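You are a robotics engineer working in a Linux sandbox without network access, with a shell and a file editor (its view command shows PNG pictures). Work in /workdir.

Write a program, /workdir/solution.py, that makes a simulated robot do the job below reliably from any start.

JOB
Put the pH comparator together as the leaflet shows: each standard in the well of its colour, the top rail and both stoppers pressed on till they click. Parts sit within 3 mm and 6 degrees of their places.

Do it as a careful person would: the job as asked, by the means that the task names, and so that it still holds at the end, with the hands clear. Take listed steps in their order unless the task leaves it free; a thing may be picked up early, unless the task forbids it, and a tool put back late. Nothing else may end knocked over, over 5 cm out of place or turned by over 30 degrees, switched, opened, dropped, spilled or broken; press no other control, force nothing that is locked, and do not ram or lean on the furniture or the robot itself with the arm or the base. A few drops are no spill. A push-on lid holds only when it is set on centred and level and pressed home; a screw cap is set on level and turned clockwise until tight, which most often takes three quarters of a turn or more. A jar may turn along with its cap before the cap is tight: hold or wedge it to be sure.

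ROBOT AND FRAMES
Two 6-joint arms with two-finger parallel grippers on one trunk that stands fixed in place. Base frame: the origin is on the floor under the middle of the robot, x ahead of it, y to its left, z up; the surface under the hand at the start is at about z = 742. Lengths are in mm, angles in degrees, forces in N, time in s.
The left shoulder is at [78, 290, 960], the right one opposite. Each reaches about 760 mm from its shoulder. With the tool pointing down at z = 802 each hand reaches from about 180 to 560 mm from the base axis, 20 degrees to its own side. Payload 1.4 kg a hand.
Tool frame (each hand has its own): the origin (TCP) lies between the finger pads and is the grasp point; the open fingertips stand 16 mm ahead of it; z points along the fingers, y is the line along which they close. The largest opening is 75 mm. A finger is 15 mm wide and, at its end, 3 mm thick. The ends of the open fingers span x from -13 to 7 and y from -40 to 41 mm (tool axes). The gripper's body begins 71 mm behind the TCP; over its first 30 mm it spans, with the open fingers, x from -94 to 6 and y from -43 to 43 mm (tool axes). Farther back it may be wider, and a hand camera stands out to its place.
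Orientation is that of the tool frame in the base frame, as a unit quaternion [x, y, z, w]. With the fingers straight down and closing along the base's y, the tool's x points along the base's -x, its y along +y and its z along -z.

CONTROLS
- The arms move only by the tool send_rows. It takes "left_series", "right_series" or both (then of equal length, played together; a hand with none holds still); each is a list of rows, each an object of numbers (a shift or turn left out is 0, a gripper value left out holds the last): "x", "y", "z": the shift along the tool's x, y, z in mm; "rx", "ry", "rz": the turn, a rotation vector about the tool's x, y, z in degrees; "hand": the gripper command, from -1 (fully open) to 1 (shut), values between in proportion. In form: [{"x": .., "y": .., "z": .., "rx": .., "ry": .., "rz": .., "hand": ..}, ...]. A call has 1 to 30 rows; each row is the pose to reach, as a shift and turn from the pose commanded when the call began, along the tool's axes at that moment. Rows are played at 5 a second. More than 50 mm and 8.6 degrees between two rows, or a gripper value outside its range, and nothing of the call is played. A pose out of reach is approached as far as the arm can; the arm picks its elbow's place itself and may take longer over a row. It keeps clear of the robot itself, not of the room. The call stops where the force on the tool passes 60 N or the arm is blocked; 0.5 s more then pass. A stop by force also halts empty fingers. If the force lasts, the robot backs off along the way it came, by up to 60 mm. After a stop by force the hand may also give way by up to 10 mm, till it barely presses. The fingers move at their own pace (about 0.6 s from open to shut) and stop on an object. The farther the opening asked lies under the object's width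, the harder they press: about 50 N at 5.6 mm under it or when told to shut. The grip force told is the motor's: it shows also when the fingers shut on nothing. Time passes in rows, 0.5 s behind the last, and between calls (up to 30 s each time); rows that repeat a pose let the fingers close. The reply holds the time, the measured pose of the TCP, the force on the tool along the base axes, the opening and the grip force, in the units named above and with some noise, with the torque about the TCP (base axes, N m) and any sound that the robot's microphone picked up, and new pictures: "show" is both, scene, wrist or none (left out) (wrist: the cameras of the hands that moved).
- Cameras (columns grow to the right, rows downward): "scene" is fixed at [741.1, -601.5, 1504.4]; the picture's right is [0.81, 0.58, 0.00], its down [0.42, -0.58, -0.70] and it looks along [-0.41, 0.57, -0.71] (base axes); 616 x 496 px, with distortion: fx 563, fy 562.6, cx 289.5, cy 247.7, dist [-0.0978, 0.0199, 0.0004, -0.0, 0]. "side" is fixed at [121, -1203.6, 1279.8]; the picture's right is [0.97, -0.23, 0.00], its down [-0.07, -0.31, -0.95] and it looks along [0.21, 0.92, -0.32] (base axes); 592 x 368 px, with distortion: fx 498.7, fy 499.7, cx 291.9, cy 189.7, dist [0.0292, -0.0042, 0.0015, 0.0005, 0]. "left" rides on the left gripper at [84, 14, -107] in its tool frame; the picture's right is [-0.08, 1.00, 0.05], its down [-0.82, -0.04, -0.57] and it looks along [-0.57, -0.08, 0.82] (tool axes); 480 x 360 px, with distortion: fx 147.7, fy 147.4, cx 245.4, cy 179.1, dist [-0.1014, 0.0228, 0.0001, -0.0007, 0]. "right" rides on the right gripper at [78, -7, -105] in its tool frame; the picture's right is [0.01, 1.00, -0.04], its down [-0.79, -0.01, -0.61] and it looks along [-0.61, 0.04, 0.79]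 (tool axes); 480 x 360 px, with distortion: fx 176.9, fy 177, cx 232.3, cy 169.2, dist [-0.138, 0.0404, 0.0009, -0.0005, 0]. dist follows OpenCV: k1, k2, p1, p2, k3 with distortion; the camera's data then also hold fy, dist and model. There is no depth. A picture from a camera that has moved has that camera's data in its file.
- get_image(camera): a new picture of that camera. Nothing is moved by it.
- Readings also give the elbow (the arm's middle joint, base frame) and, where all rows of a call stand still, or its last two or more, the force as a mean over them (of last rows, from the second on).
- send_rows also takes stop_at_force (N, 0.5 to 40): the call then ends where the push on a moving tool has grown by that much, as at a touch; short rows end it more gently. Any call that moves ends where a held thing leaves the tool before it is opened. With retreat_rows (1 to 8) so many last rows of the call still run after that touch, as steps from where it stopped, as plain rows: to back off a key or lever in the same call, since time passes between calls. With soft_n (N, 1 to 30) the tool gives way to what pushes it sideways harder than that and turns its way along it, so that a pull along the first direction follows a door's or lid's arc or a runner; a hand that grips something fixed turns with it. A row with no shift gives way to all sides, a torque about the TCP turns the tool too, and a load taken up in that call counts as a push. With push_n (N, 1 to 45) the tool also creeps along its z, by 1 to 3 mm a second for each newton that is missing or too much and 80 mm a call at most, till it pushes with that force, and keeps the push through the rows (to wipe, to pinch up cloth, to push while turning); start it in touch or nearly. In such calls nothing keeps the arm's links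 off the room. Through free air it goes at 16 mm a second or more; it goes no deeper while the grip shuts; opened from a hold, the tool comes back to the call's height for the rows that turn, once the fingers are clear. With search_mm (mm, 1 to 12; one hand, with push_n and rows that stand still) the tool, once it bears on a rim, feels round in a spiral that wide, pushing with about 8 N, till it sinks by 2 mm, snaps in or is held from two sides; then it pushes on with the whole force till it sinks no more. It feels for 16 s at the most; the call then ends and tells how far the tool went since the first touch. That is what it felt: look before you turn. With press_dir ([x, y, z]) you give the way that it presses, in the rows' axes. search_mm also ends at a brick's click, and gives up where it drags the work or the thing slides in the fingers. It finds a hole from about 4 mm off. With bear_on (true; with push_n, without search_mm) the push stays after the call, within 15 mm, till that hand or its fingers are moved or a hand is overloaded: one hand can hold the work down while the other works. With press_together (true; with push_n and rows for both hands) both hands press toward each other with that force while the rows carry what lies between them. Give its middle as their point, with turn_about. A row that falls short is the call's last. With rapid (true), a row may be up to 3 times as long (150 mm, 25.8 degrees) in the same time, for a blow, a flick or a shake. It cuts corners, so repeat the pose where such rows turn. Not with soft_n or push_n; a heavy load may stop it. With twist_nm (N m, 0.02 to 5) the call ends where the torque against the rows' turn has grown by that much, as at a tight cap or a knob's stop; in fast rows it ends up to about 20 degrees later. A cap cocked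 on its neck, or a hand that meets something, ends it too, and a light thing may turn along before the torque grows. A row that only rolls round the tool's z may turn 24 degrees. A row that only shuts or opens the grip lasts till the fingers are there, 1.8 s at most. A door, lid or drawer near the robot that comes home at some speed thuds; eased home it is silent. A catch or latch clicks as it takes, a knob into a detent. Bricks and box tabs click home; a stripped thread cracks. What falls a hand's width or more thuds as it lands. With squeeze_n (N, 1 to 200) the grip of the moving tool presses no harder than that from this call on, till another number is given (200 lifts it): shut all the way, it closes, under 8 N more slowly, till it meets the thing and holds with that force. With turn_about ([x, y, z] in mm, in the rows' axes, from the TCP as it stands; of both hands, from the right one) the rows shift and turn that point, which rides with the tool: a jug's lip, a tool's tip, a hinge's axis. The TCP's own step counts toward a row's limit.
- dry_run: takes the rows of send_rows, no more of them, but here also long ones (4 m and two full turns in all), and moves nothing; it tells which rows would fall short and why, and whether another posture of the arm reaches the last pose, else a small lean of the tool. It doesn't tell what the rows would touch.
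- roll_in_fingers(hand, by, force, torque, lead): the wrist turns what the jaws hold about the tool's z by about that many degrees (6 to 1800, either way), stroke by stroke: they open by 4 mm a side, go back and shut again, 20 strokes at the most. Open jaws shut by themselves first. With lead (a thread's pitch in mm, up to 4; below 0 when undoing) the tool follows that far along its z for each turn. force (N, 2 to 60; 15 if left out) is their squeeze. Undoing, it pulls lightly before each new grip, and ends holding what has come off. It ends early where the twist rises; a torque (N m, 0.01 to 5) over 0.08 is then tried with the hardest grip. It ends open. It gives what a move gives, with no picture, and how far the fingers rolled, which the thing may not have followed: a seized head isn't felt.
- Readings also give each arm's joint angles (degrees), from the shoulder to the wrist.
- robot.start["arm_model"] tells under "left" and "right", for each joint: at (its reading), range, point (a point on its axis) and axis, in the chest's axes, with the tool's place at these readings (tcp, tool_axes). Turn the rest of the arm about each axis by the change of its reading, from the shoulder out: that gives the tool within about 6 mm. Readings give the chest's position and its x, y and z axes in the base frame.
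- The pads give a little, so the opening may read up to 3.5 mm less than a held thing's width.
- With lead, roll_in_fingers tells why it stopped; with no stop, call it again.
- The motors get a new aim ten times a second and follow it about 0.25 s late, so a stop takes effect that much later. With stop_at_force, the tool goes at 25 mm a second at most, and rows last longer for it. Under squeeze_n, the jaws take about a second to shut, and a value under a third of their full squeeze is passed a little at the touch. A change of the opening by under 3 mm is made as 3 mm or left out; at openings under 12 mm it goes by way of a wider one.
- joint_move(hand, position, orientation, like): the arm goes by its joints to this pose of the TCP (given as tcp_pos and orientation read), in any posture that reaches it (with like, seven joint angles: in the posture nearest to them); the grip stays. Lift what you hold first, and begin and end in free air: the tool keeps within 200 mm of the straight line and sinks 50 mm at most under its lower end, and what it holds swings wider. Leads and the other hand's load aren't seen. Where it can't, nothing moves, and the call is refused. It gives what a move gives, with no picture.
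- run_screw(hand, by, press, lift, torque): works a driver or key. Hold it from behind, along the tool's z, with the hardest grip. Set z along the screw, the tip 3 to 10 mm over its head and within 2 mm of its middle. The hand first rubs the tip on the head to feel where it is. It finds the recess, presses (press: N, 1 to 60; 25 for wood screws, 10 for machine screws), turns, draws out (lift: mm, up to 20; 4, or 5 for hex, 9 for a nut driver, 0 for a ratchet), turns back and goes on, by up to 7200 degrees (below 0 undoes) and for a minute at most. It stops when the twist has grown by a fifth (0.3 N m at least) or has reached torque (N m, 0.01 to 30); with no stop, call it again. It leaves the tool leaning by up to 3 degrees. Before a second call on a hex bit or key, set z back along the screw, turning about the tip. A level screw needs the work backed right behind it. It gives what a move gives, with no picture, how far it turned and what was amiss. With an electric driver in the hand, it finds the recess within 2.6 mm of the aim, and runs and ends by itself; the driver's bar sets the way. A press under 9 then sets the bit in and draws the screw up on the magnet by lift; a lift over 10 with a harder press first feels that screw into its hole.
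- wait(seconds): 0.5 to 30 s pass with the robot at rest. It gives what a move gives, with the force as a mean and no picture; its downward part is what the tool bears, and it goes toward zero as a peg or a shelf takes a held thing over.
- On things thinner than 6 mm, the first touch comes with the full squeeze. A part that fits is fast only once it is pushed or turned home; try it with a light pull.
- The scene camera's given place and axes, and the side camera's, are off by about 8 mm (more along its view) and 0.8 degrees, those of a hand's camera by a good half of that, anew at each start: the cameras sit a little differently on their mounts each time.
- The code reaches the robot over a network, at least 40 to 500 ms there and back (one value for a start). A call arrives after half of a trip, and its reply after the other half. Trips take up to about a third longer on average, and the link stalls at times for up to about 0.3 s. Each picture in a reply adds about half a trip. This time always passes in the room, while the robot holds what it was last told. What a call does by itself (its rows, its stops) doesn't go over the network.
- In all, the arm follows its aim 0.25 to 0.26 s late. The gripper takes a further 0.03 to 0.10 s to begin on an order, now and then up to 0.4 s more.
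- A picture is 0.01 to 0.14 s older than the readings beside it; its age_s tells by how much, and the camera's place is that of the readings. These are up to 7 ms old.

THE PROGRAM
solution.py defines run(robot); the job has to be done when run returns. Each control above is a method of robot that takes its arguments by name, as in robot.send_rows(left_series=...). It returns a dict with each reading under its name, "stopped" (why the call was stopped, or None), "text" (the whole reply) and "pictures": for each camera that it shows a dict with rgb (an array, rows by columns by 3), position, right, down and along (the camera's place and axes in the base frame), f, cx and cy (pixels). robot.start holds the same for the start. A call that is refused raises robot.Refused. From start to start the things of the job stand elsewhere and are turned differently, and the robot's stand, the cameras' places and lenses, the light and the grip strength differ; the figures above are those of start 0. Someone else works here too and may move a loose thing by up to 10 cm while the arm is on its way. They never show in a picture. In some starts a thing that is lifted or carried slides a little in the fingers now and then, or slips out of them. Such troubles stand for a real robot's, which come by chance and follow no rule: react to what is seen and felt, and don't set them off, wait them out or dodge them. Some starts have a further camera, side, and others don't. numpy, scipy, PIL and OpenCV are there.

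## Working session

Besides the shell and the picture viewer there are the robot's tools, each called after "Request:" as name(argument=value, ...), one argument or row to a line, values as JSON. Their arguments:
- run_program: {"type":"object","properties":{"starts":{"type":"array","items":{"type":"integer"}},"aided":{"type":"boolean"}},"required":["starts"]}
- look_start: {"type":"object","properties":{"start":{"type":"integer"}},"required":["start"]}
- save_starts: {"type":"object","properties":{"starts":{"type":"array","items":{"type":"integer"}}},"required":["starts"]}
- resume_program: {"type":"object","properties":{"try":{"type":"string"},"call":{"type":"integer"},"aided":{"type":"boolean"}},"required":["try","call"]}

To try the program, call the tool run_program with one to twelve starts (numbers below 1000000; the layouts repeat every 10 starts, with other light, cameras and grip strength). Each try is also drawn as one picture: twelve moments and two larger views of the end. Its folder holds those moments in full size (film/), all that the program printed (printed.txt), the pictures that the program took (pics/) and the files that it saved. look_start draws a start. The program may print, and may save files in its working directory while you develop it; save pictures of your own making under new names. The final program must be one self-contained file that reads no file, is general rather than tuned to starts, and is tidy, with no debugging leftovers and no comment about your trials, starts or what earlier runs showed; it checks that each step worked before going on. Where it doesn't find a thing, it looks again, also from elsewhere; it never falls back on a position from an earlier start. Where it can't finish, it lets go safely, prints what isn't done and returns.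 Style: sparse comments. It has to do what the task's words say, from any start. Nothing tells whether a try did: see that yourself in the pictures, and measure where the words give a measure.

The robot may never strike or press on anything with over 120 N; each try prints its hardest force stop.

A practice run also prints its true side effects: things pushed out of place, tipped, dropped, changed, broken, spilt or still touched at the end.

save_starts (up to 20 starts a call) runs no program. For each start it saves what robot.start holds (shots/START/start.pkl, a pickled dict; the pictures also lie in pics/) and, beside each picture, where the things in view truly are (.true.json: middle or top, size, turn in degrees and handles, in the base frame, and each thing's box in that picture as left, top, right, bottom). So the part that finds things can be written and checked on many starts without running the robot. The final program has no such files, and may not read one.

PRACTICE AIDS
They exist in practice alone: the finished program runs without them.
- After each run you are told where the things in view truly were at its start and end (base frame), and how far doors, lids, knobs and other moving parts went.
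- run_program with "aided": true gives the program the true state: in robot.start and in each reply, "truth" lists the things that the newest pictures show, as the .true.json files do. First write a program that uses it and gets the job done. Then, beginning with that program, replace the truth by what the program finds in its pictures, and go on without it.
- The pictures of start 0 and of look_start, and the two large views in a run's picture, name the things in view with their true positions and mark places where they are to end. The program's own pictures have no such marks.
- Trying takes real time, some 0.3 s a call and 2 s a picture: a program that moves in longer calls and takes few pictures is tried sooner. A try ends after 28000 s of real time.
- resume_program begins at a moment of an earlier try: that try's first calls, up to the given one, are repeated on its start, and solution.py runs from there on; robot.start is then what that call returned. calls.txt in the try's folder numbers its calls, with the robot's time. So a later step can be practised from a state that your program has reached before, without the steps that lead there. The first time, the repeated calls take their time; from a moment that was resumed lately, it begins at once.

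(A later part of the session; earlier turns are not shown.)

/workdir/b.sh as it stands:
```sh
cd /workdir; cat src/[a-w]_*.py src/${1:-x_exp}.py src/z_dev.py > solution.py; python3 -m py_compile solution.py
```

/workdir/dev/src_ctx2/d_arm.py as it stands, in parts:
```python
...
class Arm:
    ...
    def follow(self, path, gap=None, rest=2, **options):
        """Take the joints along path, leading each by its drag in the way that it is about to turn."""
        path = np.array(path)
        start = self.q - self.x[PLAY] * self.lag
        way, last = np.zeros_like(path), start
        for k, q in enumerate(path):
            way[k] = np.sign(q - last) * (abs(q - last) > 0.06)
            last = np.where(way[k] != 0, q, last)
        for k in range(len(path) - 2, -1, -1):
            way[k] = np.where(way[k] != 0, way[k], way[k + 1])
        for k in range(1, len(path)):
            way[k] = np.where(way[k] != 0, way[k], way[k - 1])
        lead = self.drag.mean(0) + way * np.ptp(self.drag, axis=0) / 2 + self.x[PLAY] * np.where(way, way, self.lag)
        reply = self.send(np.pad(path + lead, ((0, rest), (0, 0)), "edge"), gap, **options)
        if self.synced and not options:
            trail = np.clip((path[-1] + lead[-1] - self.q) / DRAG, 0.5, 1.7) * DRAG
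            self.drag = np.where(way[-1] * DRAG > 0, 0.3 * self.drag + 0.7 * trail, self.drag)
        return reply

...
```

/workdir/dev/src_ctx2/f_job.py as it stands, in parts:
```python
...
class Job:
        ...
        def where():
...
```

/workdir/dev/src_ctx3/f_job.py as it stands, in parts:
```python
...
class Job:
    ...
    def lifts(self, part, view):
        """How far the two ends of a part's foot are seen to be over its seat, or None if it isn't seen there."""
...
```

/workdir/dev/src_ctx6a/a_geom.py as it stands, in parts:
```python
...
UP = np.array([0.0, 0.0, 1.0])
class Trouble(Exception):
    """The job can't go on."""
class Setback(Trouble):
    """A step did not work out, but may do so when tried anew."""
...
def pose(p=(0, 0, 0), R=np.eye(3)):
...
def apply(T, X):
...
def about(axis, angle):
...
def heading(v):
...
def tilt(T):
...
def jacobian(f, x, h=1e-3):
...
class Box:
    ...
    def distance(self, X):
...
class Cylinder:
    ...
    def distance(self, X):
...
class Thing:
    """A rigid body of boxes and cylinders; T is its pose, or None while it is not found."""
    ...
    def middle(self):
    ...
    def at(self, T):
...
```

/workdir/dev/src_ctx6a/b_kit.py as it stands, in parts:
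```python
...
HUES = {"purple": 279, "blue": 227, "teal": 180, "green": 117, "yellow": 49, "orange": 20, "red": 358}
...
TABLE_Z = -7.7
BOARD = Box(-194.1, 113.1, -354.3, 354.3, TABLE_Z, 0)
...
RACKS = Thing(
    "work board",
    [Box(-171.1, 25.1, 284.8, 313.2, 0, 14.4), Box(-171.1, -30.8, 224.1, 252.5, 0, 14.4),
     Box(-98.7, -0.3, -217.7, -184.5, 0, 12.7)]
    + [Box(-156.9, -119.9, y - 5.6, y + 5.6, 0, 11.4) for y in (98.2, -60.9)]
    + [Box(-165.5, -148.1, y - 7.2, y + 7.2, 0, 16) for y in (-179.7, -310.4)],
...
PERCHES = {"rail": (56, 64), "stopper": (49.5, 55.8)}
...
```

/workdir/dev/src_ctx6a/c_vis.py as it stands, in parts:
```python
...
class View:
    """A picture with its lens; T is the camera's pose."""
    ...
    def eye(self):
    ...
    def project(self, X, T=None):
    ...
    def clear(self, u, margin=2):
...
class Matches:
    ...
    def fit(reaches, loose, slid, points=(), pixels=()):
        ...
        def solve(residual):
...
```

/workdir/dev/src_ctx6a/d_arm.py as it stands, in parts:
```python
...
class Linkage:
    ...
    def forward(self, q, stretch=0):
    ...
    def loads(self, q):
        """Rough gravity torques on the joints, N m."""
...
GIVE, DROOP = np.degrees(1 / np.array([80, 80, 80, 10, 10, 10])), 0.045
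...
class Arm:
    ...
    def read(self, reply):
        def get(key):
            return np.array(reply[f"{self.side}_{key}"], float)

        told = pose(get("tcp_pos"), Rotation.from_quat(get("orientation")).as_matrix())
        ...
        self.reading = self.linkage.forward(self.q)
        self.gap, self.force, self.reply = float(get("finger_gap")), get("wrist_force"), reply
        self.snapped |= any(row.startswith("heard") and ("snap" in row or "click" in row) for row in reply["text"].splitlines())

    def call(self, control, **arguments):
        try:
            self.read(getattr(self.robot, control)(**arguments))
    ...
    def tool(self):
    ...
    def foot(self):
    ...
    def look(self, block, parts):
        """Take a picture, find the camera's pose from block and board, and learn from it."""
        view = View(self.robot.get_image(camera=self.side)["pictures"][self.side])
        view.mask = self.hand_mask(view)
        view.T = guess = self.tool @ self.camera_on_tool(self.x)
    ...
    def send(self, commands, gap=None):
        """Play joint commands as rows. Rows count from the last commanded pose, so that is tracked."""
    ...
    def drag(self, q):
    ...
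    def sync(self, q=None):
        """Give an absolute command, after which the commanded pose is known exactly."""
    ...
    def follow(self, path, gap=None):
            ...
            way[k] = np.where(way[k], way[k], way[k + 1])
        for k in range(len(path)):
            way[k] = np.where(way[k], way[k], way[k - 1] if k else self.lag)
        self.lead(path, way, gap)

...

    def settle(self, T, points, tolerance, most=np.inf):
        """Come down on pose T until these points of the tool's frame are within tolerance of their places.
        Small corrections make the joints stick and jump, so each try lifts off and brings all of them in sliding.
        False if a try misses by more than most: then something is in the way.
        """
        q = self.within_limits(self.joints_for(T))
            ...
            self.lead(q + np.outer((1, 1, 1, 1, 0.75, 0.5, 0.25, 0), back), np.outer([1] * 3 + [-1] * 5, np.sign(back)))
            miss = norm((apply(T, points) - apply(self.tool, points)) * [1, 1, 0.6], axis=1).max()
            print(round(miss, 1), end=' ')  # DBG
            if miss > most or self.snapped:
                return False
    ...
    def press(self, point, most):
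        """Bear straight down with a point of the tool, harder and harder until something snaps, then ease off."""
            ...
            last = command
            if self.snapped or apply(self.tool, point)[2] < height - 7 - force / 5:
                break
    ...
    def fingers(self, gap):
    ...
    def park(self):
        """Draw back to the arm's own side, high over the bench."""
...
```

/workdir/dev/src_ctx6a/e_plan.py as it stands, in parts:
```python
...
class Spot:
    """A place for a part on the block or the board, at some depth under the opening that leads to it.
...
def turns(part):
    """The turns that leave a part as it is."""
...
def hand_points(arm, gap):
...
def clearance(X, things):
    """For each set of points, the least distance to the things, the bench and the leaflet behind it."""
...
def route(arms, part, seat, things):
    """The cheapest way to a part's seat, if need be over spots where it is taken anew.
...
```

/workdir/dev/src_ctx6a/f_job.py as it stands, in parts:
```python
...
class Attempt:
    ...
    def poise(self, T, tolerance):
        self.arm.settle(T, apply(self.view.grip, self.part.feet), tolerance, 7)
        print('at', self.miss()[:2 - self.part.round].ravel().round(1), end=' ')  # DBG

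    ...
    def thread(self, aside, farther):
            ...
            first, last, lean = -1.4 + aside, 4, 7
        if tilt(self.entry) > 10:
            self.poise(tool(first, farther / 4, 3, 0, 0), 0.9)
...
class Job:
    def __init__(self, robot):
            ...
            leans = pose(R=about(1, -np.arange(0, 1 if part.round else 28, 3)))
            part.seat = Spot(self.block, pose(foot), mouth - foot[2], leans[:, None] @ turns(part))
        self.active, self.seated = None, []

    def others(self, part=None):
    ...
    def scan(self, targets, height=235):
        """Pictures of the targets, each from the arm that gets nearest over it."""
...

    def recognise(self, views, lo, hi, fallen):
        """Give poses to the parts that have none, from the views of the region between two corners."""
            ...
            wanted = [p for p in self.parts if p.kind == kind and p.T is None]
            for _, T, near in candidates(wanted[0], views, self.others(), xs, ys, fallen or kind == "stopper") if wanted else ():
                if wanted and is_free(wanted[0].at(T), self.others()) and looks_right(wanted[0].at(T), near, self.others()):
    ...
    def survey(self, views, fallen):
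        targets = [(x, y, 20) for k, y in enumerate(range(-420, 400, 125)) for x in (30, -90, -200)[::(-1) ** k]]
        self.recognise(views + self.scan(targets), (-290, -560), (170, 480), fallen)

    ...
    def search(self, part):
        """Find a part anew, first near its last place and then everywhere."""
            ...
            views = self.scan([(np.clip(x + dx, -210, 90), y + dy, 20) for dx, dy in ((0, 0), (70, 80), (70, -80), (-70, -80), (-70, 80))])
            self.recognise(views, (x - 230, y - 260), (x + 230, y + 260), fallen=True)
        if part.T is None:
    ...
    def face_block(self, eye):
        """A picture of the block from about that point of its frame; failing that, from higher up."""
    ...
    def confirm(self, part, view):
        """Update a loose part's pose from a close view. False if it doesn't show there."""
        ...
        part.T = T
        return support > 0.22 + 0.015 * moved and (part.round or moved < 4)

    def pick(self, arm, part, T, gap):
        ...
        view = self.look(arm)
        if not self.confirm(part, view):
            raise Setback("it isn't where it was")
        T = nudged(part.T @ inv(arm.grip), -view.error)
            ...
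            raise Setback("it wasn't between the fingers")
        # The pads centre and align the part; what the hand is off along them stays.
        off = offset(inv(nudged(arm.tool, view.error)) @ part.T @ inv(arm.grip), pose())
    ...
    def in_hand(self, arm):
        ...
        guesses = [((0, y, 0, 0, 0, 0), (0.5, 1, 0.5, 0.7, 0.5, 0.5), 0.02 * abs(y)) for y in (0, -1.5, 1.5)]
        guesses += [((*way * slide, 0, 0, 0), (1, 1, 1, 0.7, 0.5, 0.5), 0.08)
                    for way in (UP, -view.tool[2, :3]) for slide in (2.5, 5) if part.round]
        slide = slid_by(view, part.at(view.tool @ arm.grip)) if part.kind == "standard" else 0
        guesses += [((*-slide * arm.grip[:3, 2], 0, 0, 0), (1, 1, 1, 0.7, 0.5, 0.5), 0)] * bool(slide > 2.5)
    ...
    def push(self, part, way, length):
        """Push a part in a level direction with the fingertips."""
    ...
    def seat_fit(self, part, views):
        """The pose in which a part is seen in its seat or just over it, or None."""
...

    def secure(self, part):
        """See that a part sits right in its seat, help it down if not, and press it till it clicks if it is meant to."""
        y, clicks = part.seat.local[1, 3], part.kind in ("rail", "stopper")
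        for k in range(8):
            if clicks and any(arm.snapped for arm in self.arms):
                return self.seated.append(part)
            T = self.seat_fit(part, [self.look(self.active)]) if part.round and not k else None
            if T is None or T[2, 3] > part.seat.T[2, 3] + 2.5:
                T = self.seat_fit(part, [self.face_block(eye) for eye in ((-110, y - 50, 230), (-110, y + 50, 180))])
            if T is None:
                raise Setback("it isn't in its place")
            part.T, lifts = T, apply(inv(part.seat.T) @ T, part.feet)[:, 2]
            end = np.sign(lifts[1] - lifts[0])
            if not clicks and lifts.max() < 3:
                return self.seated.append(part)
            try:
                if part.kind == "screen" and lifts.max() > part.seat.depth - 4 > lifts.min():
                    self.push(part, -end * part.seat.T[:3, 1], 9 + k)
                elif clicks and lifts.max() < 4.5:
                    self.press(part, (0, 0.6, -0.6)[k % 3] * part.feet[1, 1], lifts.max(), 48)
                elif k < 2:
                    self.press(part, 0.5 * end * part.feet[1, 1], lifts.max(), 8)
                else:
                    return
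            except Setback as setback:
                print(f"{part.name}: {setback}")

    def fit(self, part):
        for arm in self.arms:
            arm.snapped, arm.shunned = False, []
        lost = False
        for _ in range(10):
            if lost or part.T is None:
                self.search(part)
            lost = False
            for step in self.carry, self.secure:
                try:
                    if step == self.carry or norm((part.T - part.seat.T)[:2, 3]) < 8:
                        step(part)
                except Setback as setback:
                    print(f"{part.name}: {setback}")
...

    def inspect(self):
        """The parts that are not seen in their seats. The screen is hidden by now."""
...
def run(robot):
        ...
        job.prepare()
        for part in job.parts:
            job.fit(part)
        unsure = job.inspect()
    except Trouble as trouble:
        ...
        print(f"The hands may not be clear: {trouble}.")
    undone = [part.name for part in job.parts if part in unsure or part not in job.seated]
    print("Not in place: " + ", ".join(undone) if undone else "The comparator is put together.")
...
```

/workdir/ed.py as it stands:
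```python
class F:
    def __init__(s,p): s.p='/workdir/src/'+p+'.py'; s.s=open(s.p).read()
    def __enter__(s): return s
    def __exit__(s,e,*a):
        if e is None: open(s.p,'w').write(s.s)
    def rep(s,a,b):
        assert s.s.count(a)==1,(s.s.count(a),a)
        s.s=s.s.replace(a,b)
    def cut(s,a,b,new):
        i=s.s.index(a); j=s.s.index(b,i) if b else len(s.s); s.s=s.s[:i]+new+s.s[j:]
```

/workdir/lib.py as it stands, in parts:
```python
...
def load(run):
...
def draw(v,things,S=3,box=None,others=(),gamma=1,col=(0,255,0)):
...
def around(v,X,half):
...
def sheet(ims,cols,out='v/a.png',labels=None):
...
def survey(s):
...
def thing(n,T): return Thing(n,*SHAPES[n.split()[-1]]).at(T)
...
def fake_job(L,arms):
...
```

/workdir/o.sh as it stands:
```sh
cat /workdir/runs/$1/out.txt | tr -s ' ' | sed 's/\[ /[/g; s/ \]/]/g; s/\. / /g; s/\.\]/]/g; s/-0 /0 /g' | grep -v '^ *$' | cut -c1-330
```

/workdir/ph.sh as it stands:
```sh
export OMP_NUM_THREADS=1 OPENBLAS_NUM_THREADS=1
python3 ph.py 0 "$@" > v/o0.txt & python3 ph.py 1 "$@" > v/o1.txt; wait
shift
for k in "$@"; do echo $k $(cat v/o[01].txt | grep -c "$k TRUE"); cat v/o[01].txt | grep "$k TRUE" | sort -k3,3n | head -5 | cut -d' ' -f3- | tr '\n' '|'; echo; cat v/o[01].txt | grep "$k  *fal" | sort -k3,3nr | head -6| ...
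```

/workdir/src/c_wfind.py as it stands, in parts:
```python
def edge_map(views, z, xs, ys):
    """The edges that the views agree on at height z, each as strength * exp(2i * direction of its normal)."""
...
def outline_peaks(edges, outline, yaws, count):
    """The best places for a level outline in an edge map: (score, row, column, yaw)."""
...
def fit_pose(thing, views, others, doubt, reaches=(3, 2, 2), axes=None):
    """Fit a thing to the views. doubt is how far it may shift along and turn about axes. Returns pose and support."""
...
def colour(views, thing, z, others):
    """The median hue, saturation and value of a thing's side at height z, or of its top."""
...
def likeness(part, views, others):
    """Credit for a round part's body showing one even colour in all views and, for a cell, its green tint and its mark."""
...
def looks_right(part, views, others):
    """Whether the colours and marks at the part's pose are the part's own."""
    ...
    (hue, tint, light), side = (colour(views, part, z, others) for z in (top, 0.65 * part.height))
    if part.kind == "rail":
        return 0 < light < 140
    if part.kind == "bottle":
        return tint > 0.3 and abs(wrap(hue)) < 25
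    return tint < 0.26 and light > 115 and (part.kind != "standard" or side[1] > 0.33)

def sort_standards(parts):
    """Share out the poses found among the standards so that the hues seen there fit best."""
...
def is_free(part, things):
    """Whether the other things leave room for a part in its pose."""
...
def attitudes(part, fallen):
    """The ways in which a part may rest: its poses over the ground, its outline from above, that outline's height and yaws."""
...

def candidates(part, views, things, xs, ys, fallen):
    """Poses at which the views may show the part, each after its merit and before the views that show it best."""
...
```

```bash
cd /workdir && sh o.sh 027_start22 | sed -n '1,/purple/p' | cut -c1-250; sh o.sh 027_start23 | sed -n '1,/purple/p' | cut -c1-250 | head -8;  sh o.sh 027_start20 | sed -n '/outer cell/,/middle stopper/p' | cut -c1-200
```

```text
opal screen right 21 15 0.5 check [0.1 0 -0.1] 0.78 0.67 1.0 gap 3.1 off [-0.3 -0.8 -0.4]
 lean 12 3.2 2.0 
 in hand [0.1 0 0 0.1 0 0.2] 0.74 0.72 3.0 2.6 3.7 3.1 1.0 at [1.3 -0.2 19.5 1.4 -0.2 19.8] rub [0.9 -2.8 15.4 0.4 -2.8 19.8] 
 in hand [0.1 0 -0.1 0 0 0.2] 0.72 0.73 2.1 1.1 1.6 1.6 1.2 at [1.1 1.6 21.7 1.3 1.6 22] rub [4.8 0.4 18.2 4.5 0.4 19.9] 
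 in hand [0.2 0.1 0.1 0.2 -0.3 0.2] 0.74 0.73 3.1 1.0 at [0.2 -1 20.6 -0.2 -1 21] rub [1.1 -3.2 13.8 0.2 -3.2 19.3] 
 in hand [0.1 0 0 0 -0.1 0.2] 0.72 0.73 1.6 1.6 1.1 1.9 1.3 2.8 1.8 2.0 0.6 at [2.3 -0.1 21.2 2.2 -0.1 20.4] rub [1 -2.7 14.2 0.9 -2.6 19] regrip [1.2 4.5 3.7 -0.8 -0.2 0.5] 
 in hand [0 0.4 -0.1 0.2 -0.1 0.2] 0.74 0.74 2.0 0.4 at [1 -0.7 20.9 1.1 -0.7 20.5] rub [0.9 -3.2 12.5 0 -3.1 17.4] 
 in hand [0 0.5 -0.2 0.3 0.1 0.1] 0.73 0.73 2.5 1.7 0.8 at [1 0.6 20.5 1.2 0.6 20.5] rub [0.9 -4.9 11.9 -0.4 -4.8 17.4] 
 in hand [0 0.5 -0.1 0.3 0 0.2] 0.76 0.73 3.8 2.3 2.9 1.1 at [-1.1 -0.6 22.1 -1.3 -0.6 21.8] rub [1 -3.7 13 -0.1 -3.6 16.9] 
 in hand [0 0.5 -0.1 0.3 0 0.1] 0.74 0.75 1.3 1.6 2.6 3.8 2.6 4.1 3.2 1.5 at [1.2 0.3 21 1.8 0.3 20.7] rub [1 -3.1 12.2 0.2 -3 16.7] regrip [-0.7 1.3 1.2 0 -0.4 0.3] 
 in hand [-0.5 0.5 0 0.4 0 0.2] 0.64 0.73 1.8 3.1 3.0 2.0 2.8 2.4 0.9 at [1.2 -1.2 20.5 1.4 -1.2 20] rub [1.1 -3.7 12.9 0.4 -3.7 16.7] 
 in hand [-0.6 0.5 0 0.4 -0.2 0.2] 0.65 0.74 2.3 1.3 2.8 1.9 1.4 3.4 2.2 1.6 1.4 at [1.2 0.1 23.3 0.7 0.1 22.6] rub [1.3 -4.3 13.1 -0.1 -4.2 17.5] 
 in hand [-0.7 0.5 0 0.4 -0.1 0.1] 0.63 0.76 2.2 1.5 2.0 3.7 3.0 2.9 3.4 1.1 at [1.7 2.6 22 1.6 2.6 21.9] rub [0.9 -4.4 12.4 -0.3 -4.4 16.8] !! it won't go in
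 lean 0 1.4 
 in hand [-0.1 0.5 0 0.2 0 0.1] 0.58 0.7 1.7 1.5 1.5 2.0 0.6 at [-0.6 0.1 18.9 0.1 0.1 18.2] then [-0.5 0.3 10.9 -0.1 0.3 10.2] 16 [0.3 0.7 0.8] then [0.3 0.4 -1.8 0.5 0.4 -2.4] 16 [0.3 0 0.5] 
 released, block [0.1 -0.1 -0]
found [-158 -243 28] 0 0
opal screen right 27 15 1.2 check [0.4 0 0] 0.8 0.66 0.4 gap 2.9 off [-0.3 -0.1 0.1]
 lean 9 5.7 3.5 6.9 4.6 2.8 3.7 3.7 4.0 1.8 
 in hand [0.5 -0.2 0.1 0 -0.5 0.3] 0.76 0.69 6.2 2.7 2.7 2.4 2.0 0.8 at [0.3 3 29.2 0.3 3.1 21.2] way 0 [1.1 -0.2 20.4 0.6 -0.1 15.1] pull [1 -0.8 13.4 0.4 -0.8 12.5] 
 released, block [0.2 -0.2 -0]
 lifts [-0.7 -0.7] 0.73 0.68
purple standard right 21 7 1.8 check [0 -0.1 -0] 0.65 0.61 2.8 2.7 1.8 1.2 gap 13.1 off [1.1 0.2 -0.4]
opal screen right 27 22 0.6 check [-0.3 -0.1 -0.2] 0.66 0.75 2.1 1.0 gap 2.7 off [-0.7 -0.8 -0.2]
 lean 27 5.6 2.4 2.1 
 in hand [0.4 -0.1 0.2 0.1 -0.6 0.1] 0.63 0.68 2.2 0.5 at [0.6 0 21.6 1.1 0 21.7] rub [0.9 1.2 19.2 1.5 1.2 19.3] 
 in hand [0.4 -0.2 0.2 0.1 -0.5 0.1] 0.64 0.7 0.5 at [0.9 0.3 20.5 1.3 0.3 20.7] rub [1 1.2 19 2 1.2 19.8] 
 in hand [0.4 -0.2 0.1 0.1 -0.5 0.1] 0.65 0.69 2.4 2.4 2.1 0.8 at [-0.3 -0.2 19.8 -0.6 -0.2 20.6] rub [0.3 0.7 17.4 0.6 0.7 18.9] 
 released, block [0.2 0.3 -0]
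 lifts [-0.6 -0.7] 0.81 0.61
purple standard left 33 17 relay 1.3 check [-0.5 0 0] 0.62 0.66 0.8 gap 13.0 off [1.4 0.3 0.3]
outer cell right 21 3 0.9 check [-0.6 -0.3 -0] 0.51 0.71 2.5 2.7 0.7 gap 18.3 off [-0.2 -0.1 -0.4]
 lean 0 2.2 1.3 
 in hand [-0.1 -0.3 0.1 0 0.1 0] 0.45 0.68 1.5 1.2 2.0 1.2 1.5 2.4 1.1 at [-0.4 0.5 16.1] then [0.3 0.8 10.5] 12 [0.8 0.4 3.5] 
 in hand [-0.1 -0.3 0.2 -0.1 0 0] 0.45 0.67 0.6 at [-1.2 -0.7 16.2] then [-0.2 0 10.5] 12 [1.1 1.7 4.7] 
 in hand [-0.1 -0.4 0.1 0 0.1 0] 0.45 0.67 0.5 at [0.3 -1.2 16.1] then [1 -0.4 10] 12 [-1.2 0.3 3.5] then [1.2 -0.3 9.5] 12 [-1.9 -0.9 5.8] 
 in hand [-0.1 -0.9 0.1 -0.4 0.1 0.1] 0.46 0.67 0.5 at [-1.6 0.5 16] then [0.4 1.3 10.7] 12 [-0.1 0.2 4.8] 
 in hand [-0.1 -0.3 0.1 0 0.1 0] 0.43 0.68 1.7 1.4 1.9 2.2 1.3 0.7 at [0.7 0 16.2] then [0.9 0 7.9] 12 [0.4 0.2 1.1] then [0.8 0.1 -0] 12 [-1.1 -0.2 2.6] 
 released, block [0.2 -0.2 -0]
 lifts [0.2 0.2] 0.4 0.72
middle stopper right 15 4 0.2 check [0.4 0 0] 0.64 0.66 1.1 gap 19.7 off [0.7 -0.9 -0.7]
```

```bash
cd /workdir && cat > src/x_noise.py <<'E'
def main(robot):
    job = Job(robot)
    for a in job.arms: a.park()
    a = job.arms[1]
    for q in np.array([[10, 60, 35, 35, 88, 0.], [10, 50, 55, 40, 88, 0.], [10, 30, 90, 50, 88, 0.]]):
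        a.sync(q - [0, 6, 0, 0, 0, 0])
        J = jacobian(lambda q: apply(a.linkage.forward(q), (0, 0, 45)), q)[1]
        back = np.r_[1, 1.8 * np.sign(J[2, 1:3]), 0, 0, 1.4]
        back[3:5] = np.clip(np.linalg.solve(J[:2, 3:5], -J[:2] @ back), -6, 6)
        print(q, a.linkage.forward(q)[:3, 3], back, J @ back)
        for name, prof in dict(now=(1, 1, 1, 1, 0.75, 0.5, 0.25, 0, 0, 0), two=(1, 1, 1, 1, 0.5, 0, 0, 0), one=(1, 1, 1, 1, 0, 0, 0), small=(.6, .6, .6, .6, 0, 0, 0)).items():
            E = []
            for k in range(30):
                path = q + np.outer(prof, back); way = np.outer([1] * 3 + [-1] * (len(prof) - 3), np.sign(back))
                a.send(path + way * a.drag(path) - DROOP * GIVE * a.linkage.loads(path))
                E.append(J @ (a.q - q))
            E = np.array(E)
            print(name, E.mean(0), E.std(0), E[:, 2].min().round(1))
E
sh b.sh x_noise
```

```text
(no output)
```

Request:
run_program(
  starts=[21],
  aided=true,
)

```text
start 21: the program ran to its end; ended at 892 s after 365 calls; force stops 0; side effects: none; picture: runs/030_start21/film.png
truly, at the start (base frame, mm): green standard middle [527.0, 326.0, 770.0], turned -56.0 degrees; purple standard middle [563.0, 368.0, 770.0], turned 59.0 degrees; orange standard middle [464.0, 378.0, 770.0], turned 34.0 degrees; blue standard middle [519.0, 386.0, 770.0], turned -36.0 degrees; red standard middle [416.0, 311.0, 770.0], turned -153.0 degrees; teal standard middle [383.0, 365.0, 770.0], turned 88.0 degrees; yellow standard middle [472.0, 318.0, 770.0], turned -47.0 degrees; opal screen middle [482.0, -166.0, 769.0], turned 98.0 degrees; comparator cell middle [452.0, -141.0, 765.0], turned 152.0 degrees; comparator cell middle [546.0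, -194.0, 765.0], turned 168.0 degrees; indicator bottle middle [604.0, -293.0, 761.0], turned 162.0 degrees; top rail middle [419.0, 170.0, 751.0], turned 108.0 degrees; cell stopper middle [674.0, -158.0, 750.0], turned -10.0 degrees; cell stopper middle [544.0, -299.0, 743.0], turned -167.0 degrees
truly, at the end (base frame, mm): green standard middle [527.0, 326.0, 770.0], turned -56.0 degrees; purple standard middle [563.0, 368.0, 770.0], turned 59.0 degrees; orange standard middle [464.0, 378.0, 770.0], turned 34.0 degrees; blue standard middle [519.0, 386.0, 770.0], turned -36.0 degrees; red standard middle [416.0, 311.0, 770.0], turned -153.0 degrees; teal standard middle [383.0, 365.0, 770.0], turned 88.0 degrees; yellow standard middle [472.0, 318.0, 770.0], turned -47.0 degrees; opal screen middle [482.0, -166.0, 769.0], turned 98.0 degrees; comparator cell middle [452.0, -141.0, 765.0], turned 152.0 degrees; comparator cell middle [546.0, -194.0, 765.0], turned 168.0 degrees; indicator bottle middle [604.0, -293.0, 761.0], turned 162.0 degrees; top rail middle [419.0, 170.0, 751.0], turned 108.0 degrees; cell stopper middle [674.0, -158.0, 750.0], turned -10.0 degrees; cell stopper middle [544.0, -299.0, 743.0], turned -167.0 degrees; comparator block middle [588.0, 94.0, 775.0], turned -82.0 degrees; brown work board middle [564.0, 91.0, 746.0], turned -82.0 degrees
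 cpu 2 pics 0
```

```bash
cd /workdir && cat runs/030_start21/out.txt
```

```text
[10. 60. 35. 35. 88.  0.] [ 702.67 -180.46  942.32] [ 1.   -1.8  -1.8   1.92  3.55  1.4 ] [-0.   -0.   28.16]
now [-0.09  0.2  -1.46] [0.66 0.66 2.26] -6.2
two [-0.59  0.11 -3.96] [1.03 0.64 3.72] -12.9
one [-0.74 -0.25 -5.8 ] [1.26 1.39 2.63] -14.8
small [-0.38  1.   -3.85] [0.82 0.96 3.37] -13.1
[10. 50. 55. 40. 88.  0.] [ 626.37 -193.94  902.24] [ 1.   -1.8  -1.8   2.51  3.14  1.4 ] [-0.    0.   24.31]
now [-0.2   0.67 -0.8 ] [1.03 0.76 2.28] -6.9
two [-0.75  0.14 -2.29] [1.27 0.88 1.73] -9.0
one [-0.7  -0.29 -4.23] [1.27 0.71 1.59] -6.6
small [-0.5   0.75 -2.3 ] [1.25 0.9  2.54] -8.1
[10. 30. 90. 50. 88.  0.] [ 445.59 -225.87  873.89] [ 1.   -1.8  -1.8   3.04  2.19  1.4 ] [ 0.    0.   19.18]
now [ 0.45  0.84 -0.67] [0.64 0.53 0.5 ] -2.0
two [-0.07  0.4  -1.01] [0.67 0.84 0.66] -2.8
one [-1.22  0.07 -2.72] [1.1  0.7  0.81] -4.4
small [-0.45  0.4  -1.64] [0.78 0.97 0.9 ] -3.4
```

```bash
cd /workdir && cat > e.py <<'E'
from ed import F
with F('d_arm') as f:
    f.rep('''        self.gap, self.force, self.reply = float(get("finger_gap")), get("wrist_force"), reply
        self.snapped |= any(''','''        self.gap, self.force, self.reply = float(get("finger_gap")), get("wrist_force"), reply
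        self.listen(reply)

    def listen(self, reply):
        self.snapped |= any(''')
    f.rep('''        view = View(self.robot.get_image(camera=self.side)["pictures"][self.side])
''','''        reply = self.robot.get_image(camera=self.side)
        self.listen(reply)
        view = View(reply["pictures"][self.side])
''')
    f.rep('''        for k in range(len(path)):
            way[k] = np.where(way[k], way[k], way[k - 1] if k else self.lag)
''','''        for k in range(1, len(path)):
            way[k] = np.where(way[k], way[k], way[k - 1])
''')
    f.rep('''tolerance, most=np.inf):''','''tolerance, most=np.inf, sunk=np.inf):''')
    f.rep('''        False if a try misses by more than most: then something is in the way.
''','''        False if a try misses by more than most, as when something is in the way, or ends lower than T by sunk.
''')
    f.rep('''            miss = norm((apply(T, points) - apply(self.tool, points)) * [1, 1, 0.6], axis=1).max()
''','''            off = apply(T, points) - apply(self.tool, points)
            miss = norm(off * [1, 1, 0.5], axis=1).max()
''')
    f.rep('''if miss > most or self.snapped:''','''if miss > most or off[:, 2].min() > sunk or self.snapped:''')
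    f.rep('''height - 7 - force / 5:''','''height - 10 - force / 2.2:''')
with F('c_wfind') as f:
    f.rep('''    if part.kind == "rail":
        return 0 < light < 140
''','''    if part.kind == "rail":
        along = [colour(views, part.at(part.T @ pose(share * part.feet[1])), top, others) for share in (-0.8, -0.4, 0, 0.4, 0.8)]
        return sum(0 < light < 135 and tint * light < 16 + 0.12 * light for _, tint, light in along) >= 2
''')
    f.cut('def candidates(',None,'''def rough_poses(part, views, things, xs, ys, fallen):
    """Where the part's outline shows: (score, axes, pose in them, doubt along and about them)."""
    grounds = [0, TABLE_Z] + fallen * [7.5, 14.4, 22, *PERCHES.get(part.kind, ())]
    for (poses, outline, height, yaws), ground in itertools.product(attitudes(part, fallen), grounds):
        z = ground + 1.5 * (part.kind == "rail")
        for score, i, j, yaw in outline_peaks(edge_map(views, z + height, xs, ys), outline, yaws, 30 if part.round else 4):
            axes, rim = pose((xs[i], ys[j], z), about(2, yaw)), BOARD.distance(np.array([xs[i], ys[j], TABLE_Z / 2]))
            if not (score > 0.25 and rim < 3 if ground >= 0 else score > 0.13 and (rim > -3 or not part.round)):
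                continue
            if ground > 0 and min(thing.distance(np.linspace(*apply(axes, part.feet), 9)).min() for thing in things) > 25:
                continue
            for rest in poses:
                propped = abs(rest[2, 2]) < 0.5 and ground > 0
                doubt = {"screen": (3, 5, 0.5, 0.3, 0, 2), "rail": (3, 5, 3, 1, 0, 2)}
                yield score * (0.7 if ground > 0 else 1), axes, rest, doubt.get(part.kind, (3, 3, 4 * propped, 0, 8 * propped, 10))
    if fallen and part.round:
        # It may also lean in the mouth of its seat.
        for yaw, lean in itertools.product(range(0, 360, 30), (15, 30, 45)):
            yield 0.35, part.seat.T @ pose((part.seat.depth - 3) * UP, about(2, yaw)), pose(R=about(1, lean)), (2, 2, 3, 8, 8, 0)


def candidates(part, views, things, xs, ys, fallen):
    """Poses at which the views may show the part: (merit, pose, the views that show it best), the best first."""
    found = []
    for score, axes, rest, doubt in rough_poses(part, views, things, xs, ys, fallen):
        guess = part.at(axes @ rest)
        near = sorted((v for v in views if v.clear(v.project(guess.middle))), key=lambda v: norm(v.eye - guess.middle))[:6]
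        if near and is_free(guess, things) and (not part.round or looks_right(guess, near, things)):
            guess.T, support = fit_pose(guess, near, things, doubt, (3, 3, 2, 2)[bool(tilt(rest) < 1):], axes)
            if support > 0.15 and is_free(guess, things) and looks_right(guess, near, things):
                let_down = sum(norm(T[:3, 3] - guess.T[:3, 3]) < 12 and T[:3, 2] @ guess.T[:3, 2] > 0.8 for T in part.refuted)
                credit = likeness(guess, near, things) if part.round else 0
                found.append((support * score ** 0.3 + credit - 0.07 * let_down, guess.T, near))
    return sorted(found, key=lambda f: -f[0])


''')
with F('f_job') as f:
    f.rep('''        self.arm.settle(T, apply(self.view.grip, self.part.feet), tolerance, 7)
''','''        # A stopper that has dipped into its cell would draw the cell up with it.
        self.arm.settle(T, apply(self.view.grip, self.part.feet), tolerance, 7, 5 if self.part.kind == "stopper" else np.inf)
''')
    f.rep('if tilt(self.entry) > 10:','if tilt(self.entry) > 16:')
    f.rep('''            part.seat = Spot(self.block, pose(foot), mouth - foot[2], leans[:, None] @ turns(part))
''','''            part.seat = Spot(self.block, pose(foot), mouth - foot[2], leans[:, None] @ turns(part))
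            part.merit, part.refuted = 0, []
''')
    f.rep('''    def recognise(self, views, lo, hi, fallen):''','''    def recognise(self, views, lo, hi, fallen, least):''')
    f.cut('''            for _, T, near in candidates(''','''        sort_standards(''','''            for merit, T, near in candidates(wanted[0], views, self.others(), xs, ys, fallen or kind == "stopper") if wanted else ():
                if wanted and merit > least + 0.1 * (not wanted[0].round) and is_free(wanted[0].at(T), self.others()):
                    part = wanted.pop(0)
                    part.hue, part.T, part.merit = colour(near, part.at(T), 0.65 * part.height, self.others())[0], T, merit
''')
    f.rep('''(-290, -560), (170, 480), fallen)''','''(-290, -560), (170, 480), fallen, least=0.15)''')
    f.rep('''(x + 230, y + 260), fallen=True)''','''(x + 230, y + 260), fallen=True, least=0.28)''')
    f.rep('''        return support > 0.22 + 0.015 * moved and''','''        return support > min(0.22, 0.55 * part.merit) + 0.015 * moved and''')
    f.rep('''        if not self.confirm(part, view):
            raise''','''        part.refuted.append(part.T)
        if not self.confirm(part, view):
            raise''')
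    f.rep('''        # The pads centre and''','''        part.refuted.clear()
        # The pads centre and''')
    f.rep('''        guesses += [((*way * slide, 0, 0, 0), (1, 1, 1, 0.7, 0.5, 0.5), 0.08)
                    for way in (UP, -view.tool[2, :3]) for slide in (2.5, 5) if part.round]
''','''        guesses += [((*-slide * view.tool[2, :3], 0, 0, 0), (1, 1, 1, 0.7, 0.5, 0.5), 0.08) for slide in (2.5, 5) if part.round]
''')
    f.rep('lifts.max(), 48)','lifts.max(), 56)')
    f.cut('''    def secure(''','''    def inspect(''','''    def secure(self, part):
        """See that a part sits right in its seat, help it down if not, and press it till it clicks if it is meant to."""
        y, clicks, presses = part.seat.local[1, 3], part.kind in ("rail", "stopper"), 0
        for k in range(9):
            if clicks and any(arm.snapped for arm in self.arms):
                return self.seated.append(part)
            T = self.seat_fit(part, [self.look(self.active)]) if part.round and not k else None
            if T is None or T[2, 3] > part.seat.T[2, 3] + 2.5:
                views = [self.face_block(eye) for eye in ((-110, y - 50, 230), (-110, y + 50, 180))]
                T = self.seat_fit(part, views)
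            if T is None:
                self.recheck(y, views)
                raise Setback("it isn't in its place")
            part.T, lifts = T, apply(inv(part.seat.T) @ T, part.feet)[:, 2]
            end = np.sign(lifts[1] - lifts[0])
            if lifts.max() < 3 and (not clicks or presses == 5):
                self.silent += [part] * clicks
                return self.seated.append(part)
            try:
                if part.kind == "screen" and lifts.max() > part.seat.depth - 4 > lifts.min():
                    self.push(part, -end * part.seat.T[:3, 1], 9 + k)
                elif clicks and lifts.max() < 4.5:
                    self.press(part, (0, 0.6, -0.6)[k % 3] * part.feet[1, 1], lifts.max(), 56)
                    presses += 1
                elif k < 2:
                    self.press(part, 0.5 * end * part.feet[1, 1], lifts.max(), 8)
                else:
                    return
            except Setback as setback:
                print(f"{part.name}: {setback}")

    def recheck(self, y, views):
        """Strike off the loose parts near y that no longer show in their seats."""
        loose = "cell" if any(part.kind == "rail" for part in self.seated) else "standard"
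        for part in [part for part in self.seated if part.kind == loose and abs(part.seat.local[1, 3] - y) < 35]:
            if self.seat_fit(part, views) is None:
                self.seated.remove(part)
                part.lost = True

    def advance(self, part):
        """One go at a part: find it if need be, carry it and see to its seat."""
        if part.lost or part.T is None:
            self.search(part)
        part.lost = False
        for step in self.carry, self.secure:
            try:
                if step == self.carry or norm((part.T - part.seat.T)[:2, 3]) < 8:
                    step(part)
            except Setback as setback:
                print(f"{part.name}: {setback}")
                self.active.shunned.append(self.active.q)
                part.lost = True

    def assemble(self):
        goes = []
        while len(self.seated) < len(self.parts):
            part = next(part for part in self.parts if part not in self.seated)
            if goes.count(part) == 12:
                raise Trouble(f"the {part.name} couldn't be put in")
            if [part] != goes[-1:]:
                for arm in self.arms:
                    arm.snapped, arm.shunned = False, []
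            goes.append(part)
            self.advance(part)
            if part in self.seated:
                part.T = part.seat.T

''')
    f.rep('part.merit, part.refuted = 0, []','part.merit, part.refuted, part.lost = 0, [], False')
    f.rep('self.active, self.seated = None, []','self.active, self.seated, self.silent = None, [], []')
    f.rep('''        for part in job.parts:
            job.fit(part)
        unsure = job.inspect()''','''        job.assemble()
        unsure = job.inspect()''')
    f.rep('if part in unsure or part not','if part in unsure + job.silent or part not')
E
python3 e.py && sh b.sh x_full && cat >> lib.py <<'E'
Thing.refuted=[]
Thing.seat=Spot(RACKS,pose((900,0,0)),0,np.eye(4))
E
cat > t.py <<'E'
from lib import *
L,V,arms=load('runs/027_start21')
job=fake_job(L,arms)
W=[v for v in V if 470<v.i<486]; print([v.i for v in W])
job.block.T=W[-1].block
for p in job.parts: p.T=W[0].parts.get(p.name); p.hue=HUES.get(p.name.split()[0])
job.seated=job.parts[:12]
job.parts[12].T=None
job.recheck(74.8,W[:2]); print(len(job.seated))
cell=job.parts[10]; cell.T=None
for part in cell,job.parts[12]:
    for m,T,_ in candidates(part,W,job.others(),np.arange(-270,148),np.arange(-190,330),True)[:4]: print(part.name,round(m,2),part.at(T).middle.round(),round(tilt(T)),round(heading(T[:3,2])))
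job.recognise(W,(-270,-190),(148,330),True,0.15)
c,tg,arm,T,gap=route(job.arms,cell,cell.seat,job.others(cell)); print(c,tg is cell.seat,gap)
E
export OMP_NUM_THREADS=1 OPENBLAS_NUM_THREADS=1; time python3 t.py; sh ph.sh 0 rail
```

```text
[472, 474, 476, 478, 480, 482, 484]
  lifts [5.1 5.1] 0.22 0.68
11
outer cell 0.32 [-145.  232.   25.] 80 -178
outer cell 0.3 [-143.  230.   33.] 81 -179
outer cell 0.28 [-63. 232.  24.] 83 -1
outer cell 0.28 [-15.  82.  24.] 0 97
outer stopper 0.32 [-147.   36.    9.] 0 135
outer stopper 0.26 [-146.   36.   10.] 90 -57
outer stopper 0.25 [-251.  183.    2.] 90 91
outer stopper 0.24 [-146.   34.   10.] 90 -152
7.15421545083938 True 34.274606938889946
rail 17
 0.39 21 -174 98 1 1| 0.41 7 -137 85 2 1| 0.42 1 -174 98 0 0| 0.43 9 -152 25 3 0| 0.44 5 -130 16 3 0|
 fal 0.22 21 -254 354 -11 0| fal 0.21 23 -68 0 0 0| fal 0.21 6 -245 292 -8 0| fal 0.19 3 -255 332 -9 1|
real	0m45.166s
user	0m44.644s
sys	0m0.952s
```

```bash
cd /workdir && export OMP_NUM_THREADS=1 OPENBLAS_NUM_THREADS=1; cat > t.py <<'E'
from lib import *
L,V,arms=load('runs/027_start21')
job=fake_job(L,arms)
W=[v for v in V if 470<v.i<486]
job.block.T=W[-1].block
for p in job.parts: p.T=W[0].parts.get(p.name); p.hue=HUES.get(p.name.split()[0])
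job.parts[12].T=None
part=job.parts[10]; part.T=None; things=job.others(); out=[]
for score,axes,rest,doubt in list(rough_poses(part,W,things,np.arange(-100,0),np.arange(0,130),True))[-36:]:
    g=part.at(axes@rest); near=sorted((v for v in W if v.clear(v.project(g.middle))),key=lambda v:norm(v.eye-g.middle))[:6]
    a,b=is_free(g,things),looks_right(g,near,things)
    g.T,s=fit_pose(g,near,things,doubt,(3,3,2,2),axes)
    out.append((round(s,2),a,b,is_free(g,things),looks_right(g,near,things),round(likeness(g,near,things),2),g.middle.round(),round(tilt(g.T)),g))
out.sort(key=lambda o:-o[0])
for o in out[:4]: print(*o[:-1])
g=out[0][-1]
sheet([draw(v,[g],4,around(v,g.middle,26),others=things) for v in W[:6]],6)
E
python3 t.py
```

```text
0.42 True True False True 0.11 [-28.  78.  36.] 35
0.26 False False True True 0.1 [-24.  73.  34.] 48
0.24 True False True False 0.11 [-28.  73.  39.] 32
0.24 True True True True 0.08 [-33.  76.  39.] 16
```

View /workdir/v/a.png

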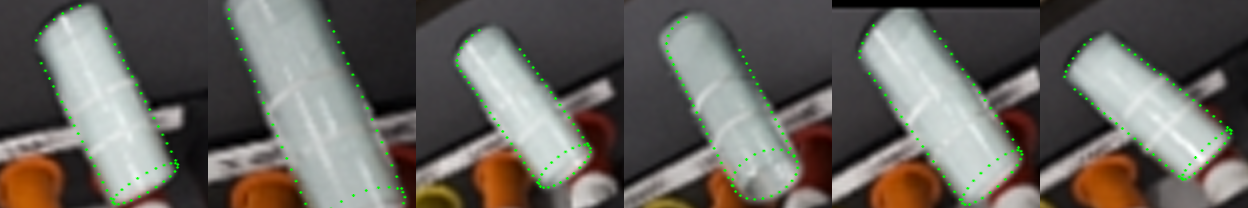

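```bash
cd /workdir && export OMP_NUM_THREADS=1 OPENBLAS_NUM_THREADS=1; cat > e.py <<'E'
from ed import F
with F('c_wfind') as f:
    f.rep('(tilt(part.T) < 30 or t.distance(apply','(tilt(part.T) < 60 or t.distance(apply')
with F('f_job') as f:
    f.cut('''        views = []
        if part.T is not None:
            (x, y, _)''','''        if part.T is None:
            raise Trouble(f"the {part.name} is nowhere''','''        views, looked, surveyed = [], [], False
        while part.T is not None or not surveyed:
            if part.T is None:
                views, surveyed = self.survey(views, fallen=True), True
            elif len(looked) < 3 and all(norm(part.middle - place) > 110 for place in looked):
                looked.append(part.middle)
                (x, y, _), part.T = part.middle, None
                views += self.scan([(np.clip(x + dx, -210, 90), y + dy, 20) for dx, dy in AROUND])
                self.recognise(views, *(BENCH if surveyed else ((x - 230, y - 260), (x + 230, y + 260))), True, 0.15 if surveyed else 0.28)
            else:
                break
''')
    f.rep('''        self.recognise(views + self.scan(targets), (-290, -560), (170, 480), fallen, least=0.15)
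''','''        views = views + self.scan(targets)
        self.recognise(views, *BENCH, fallen, 0.15)
        return views
''')
    f.rep('''        xs, ys = np.arange(max(lo[0], -290), min(hi[0], 148)), np.arange(lo[1], hi[1])
''','''        xs, ys = np.arange(max(lo[0], BENCH[0][0]), min(hi[0], BENCH[1][0])), np.arange(lo[1], hi[1])
''')
    f.rep('''from the views of the region between two corners."""''','''where the views show them between two corners with the least merit."""''')
    f.rep('''# The share of its edges''','''BENCH = (-290, -560), (148, 480)
AROUND = (0, 0), (70, 80), (70, -80), (-70, -80), (-70, 80)
# The share of its edges''')
    f.rep('''        arm.fingers(arm.gap + 7 + attempt.leaning * tilt(entry) / 6)
''','''        roomy = part.round and clearance(apply(arm.tool, hand_points(arm, arm.gap + 13)), self.others(part)) > 3
        arm.fingers(arm.gap + 7 + 6 * roomy + attempt.leaning * tilt(entry) / 6)
''')
E
python3 e.py && sh b.sh x_full; cat > t.py <<'E'
from lib import *
L,V,arms=load('runs/027_start21')
job=fake_job(L,arms)
W=[v for v in V if 470<v.i<486]
job.block.T=W[-1].block
for p in job.parts: p.T=W[0].parts.get(p.name); p.hue=HUES.get(p.name.split()[0])
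job.seated=job.parts[:12]
job.parts[12].T=None
cell=job.parts[10]; cell.T=None
job.recognise(W,(-270,-190),(148,330),True,0.15); print(cell.middle,cell.merit)
c,tg,arm,T,gap=route(job.arms,cell,cell.seat,job.others(cell)); print(c,tg is cell.seat,gap)
E
python3 t.py
```

```text
[-27.88  77.91  35.87] 0.4164129803937092
29.424067874414533 False 24.50648313583692
```

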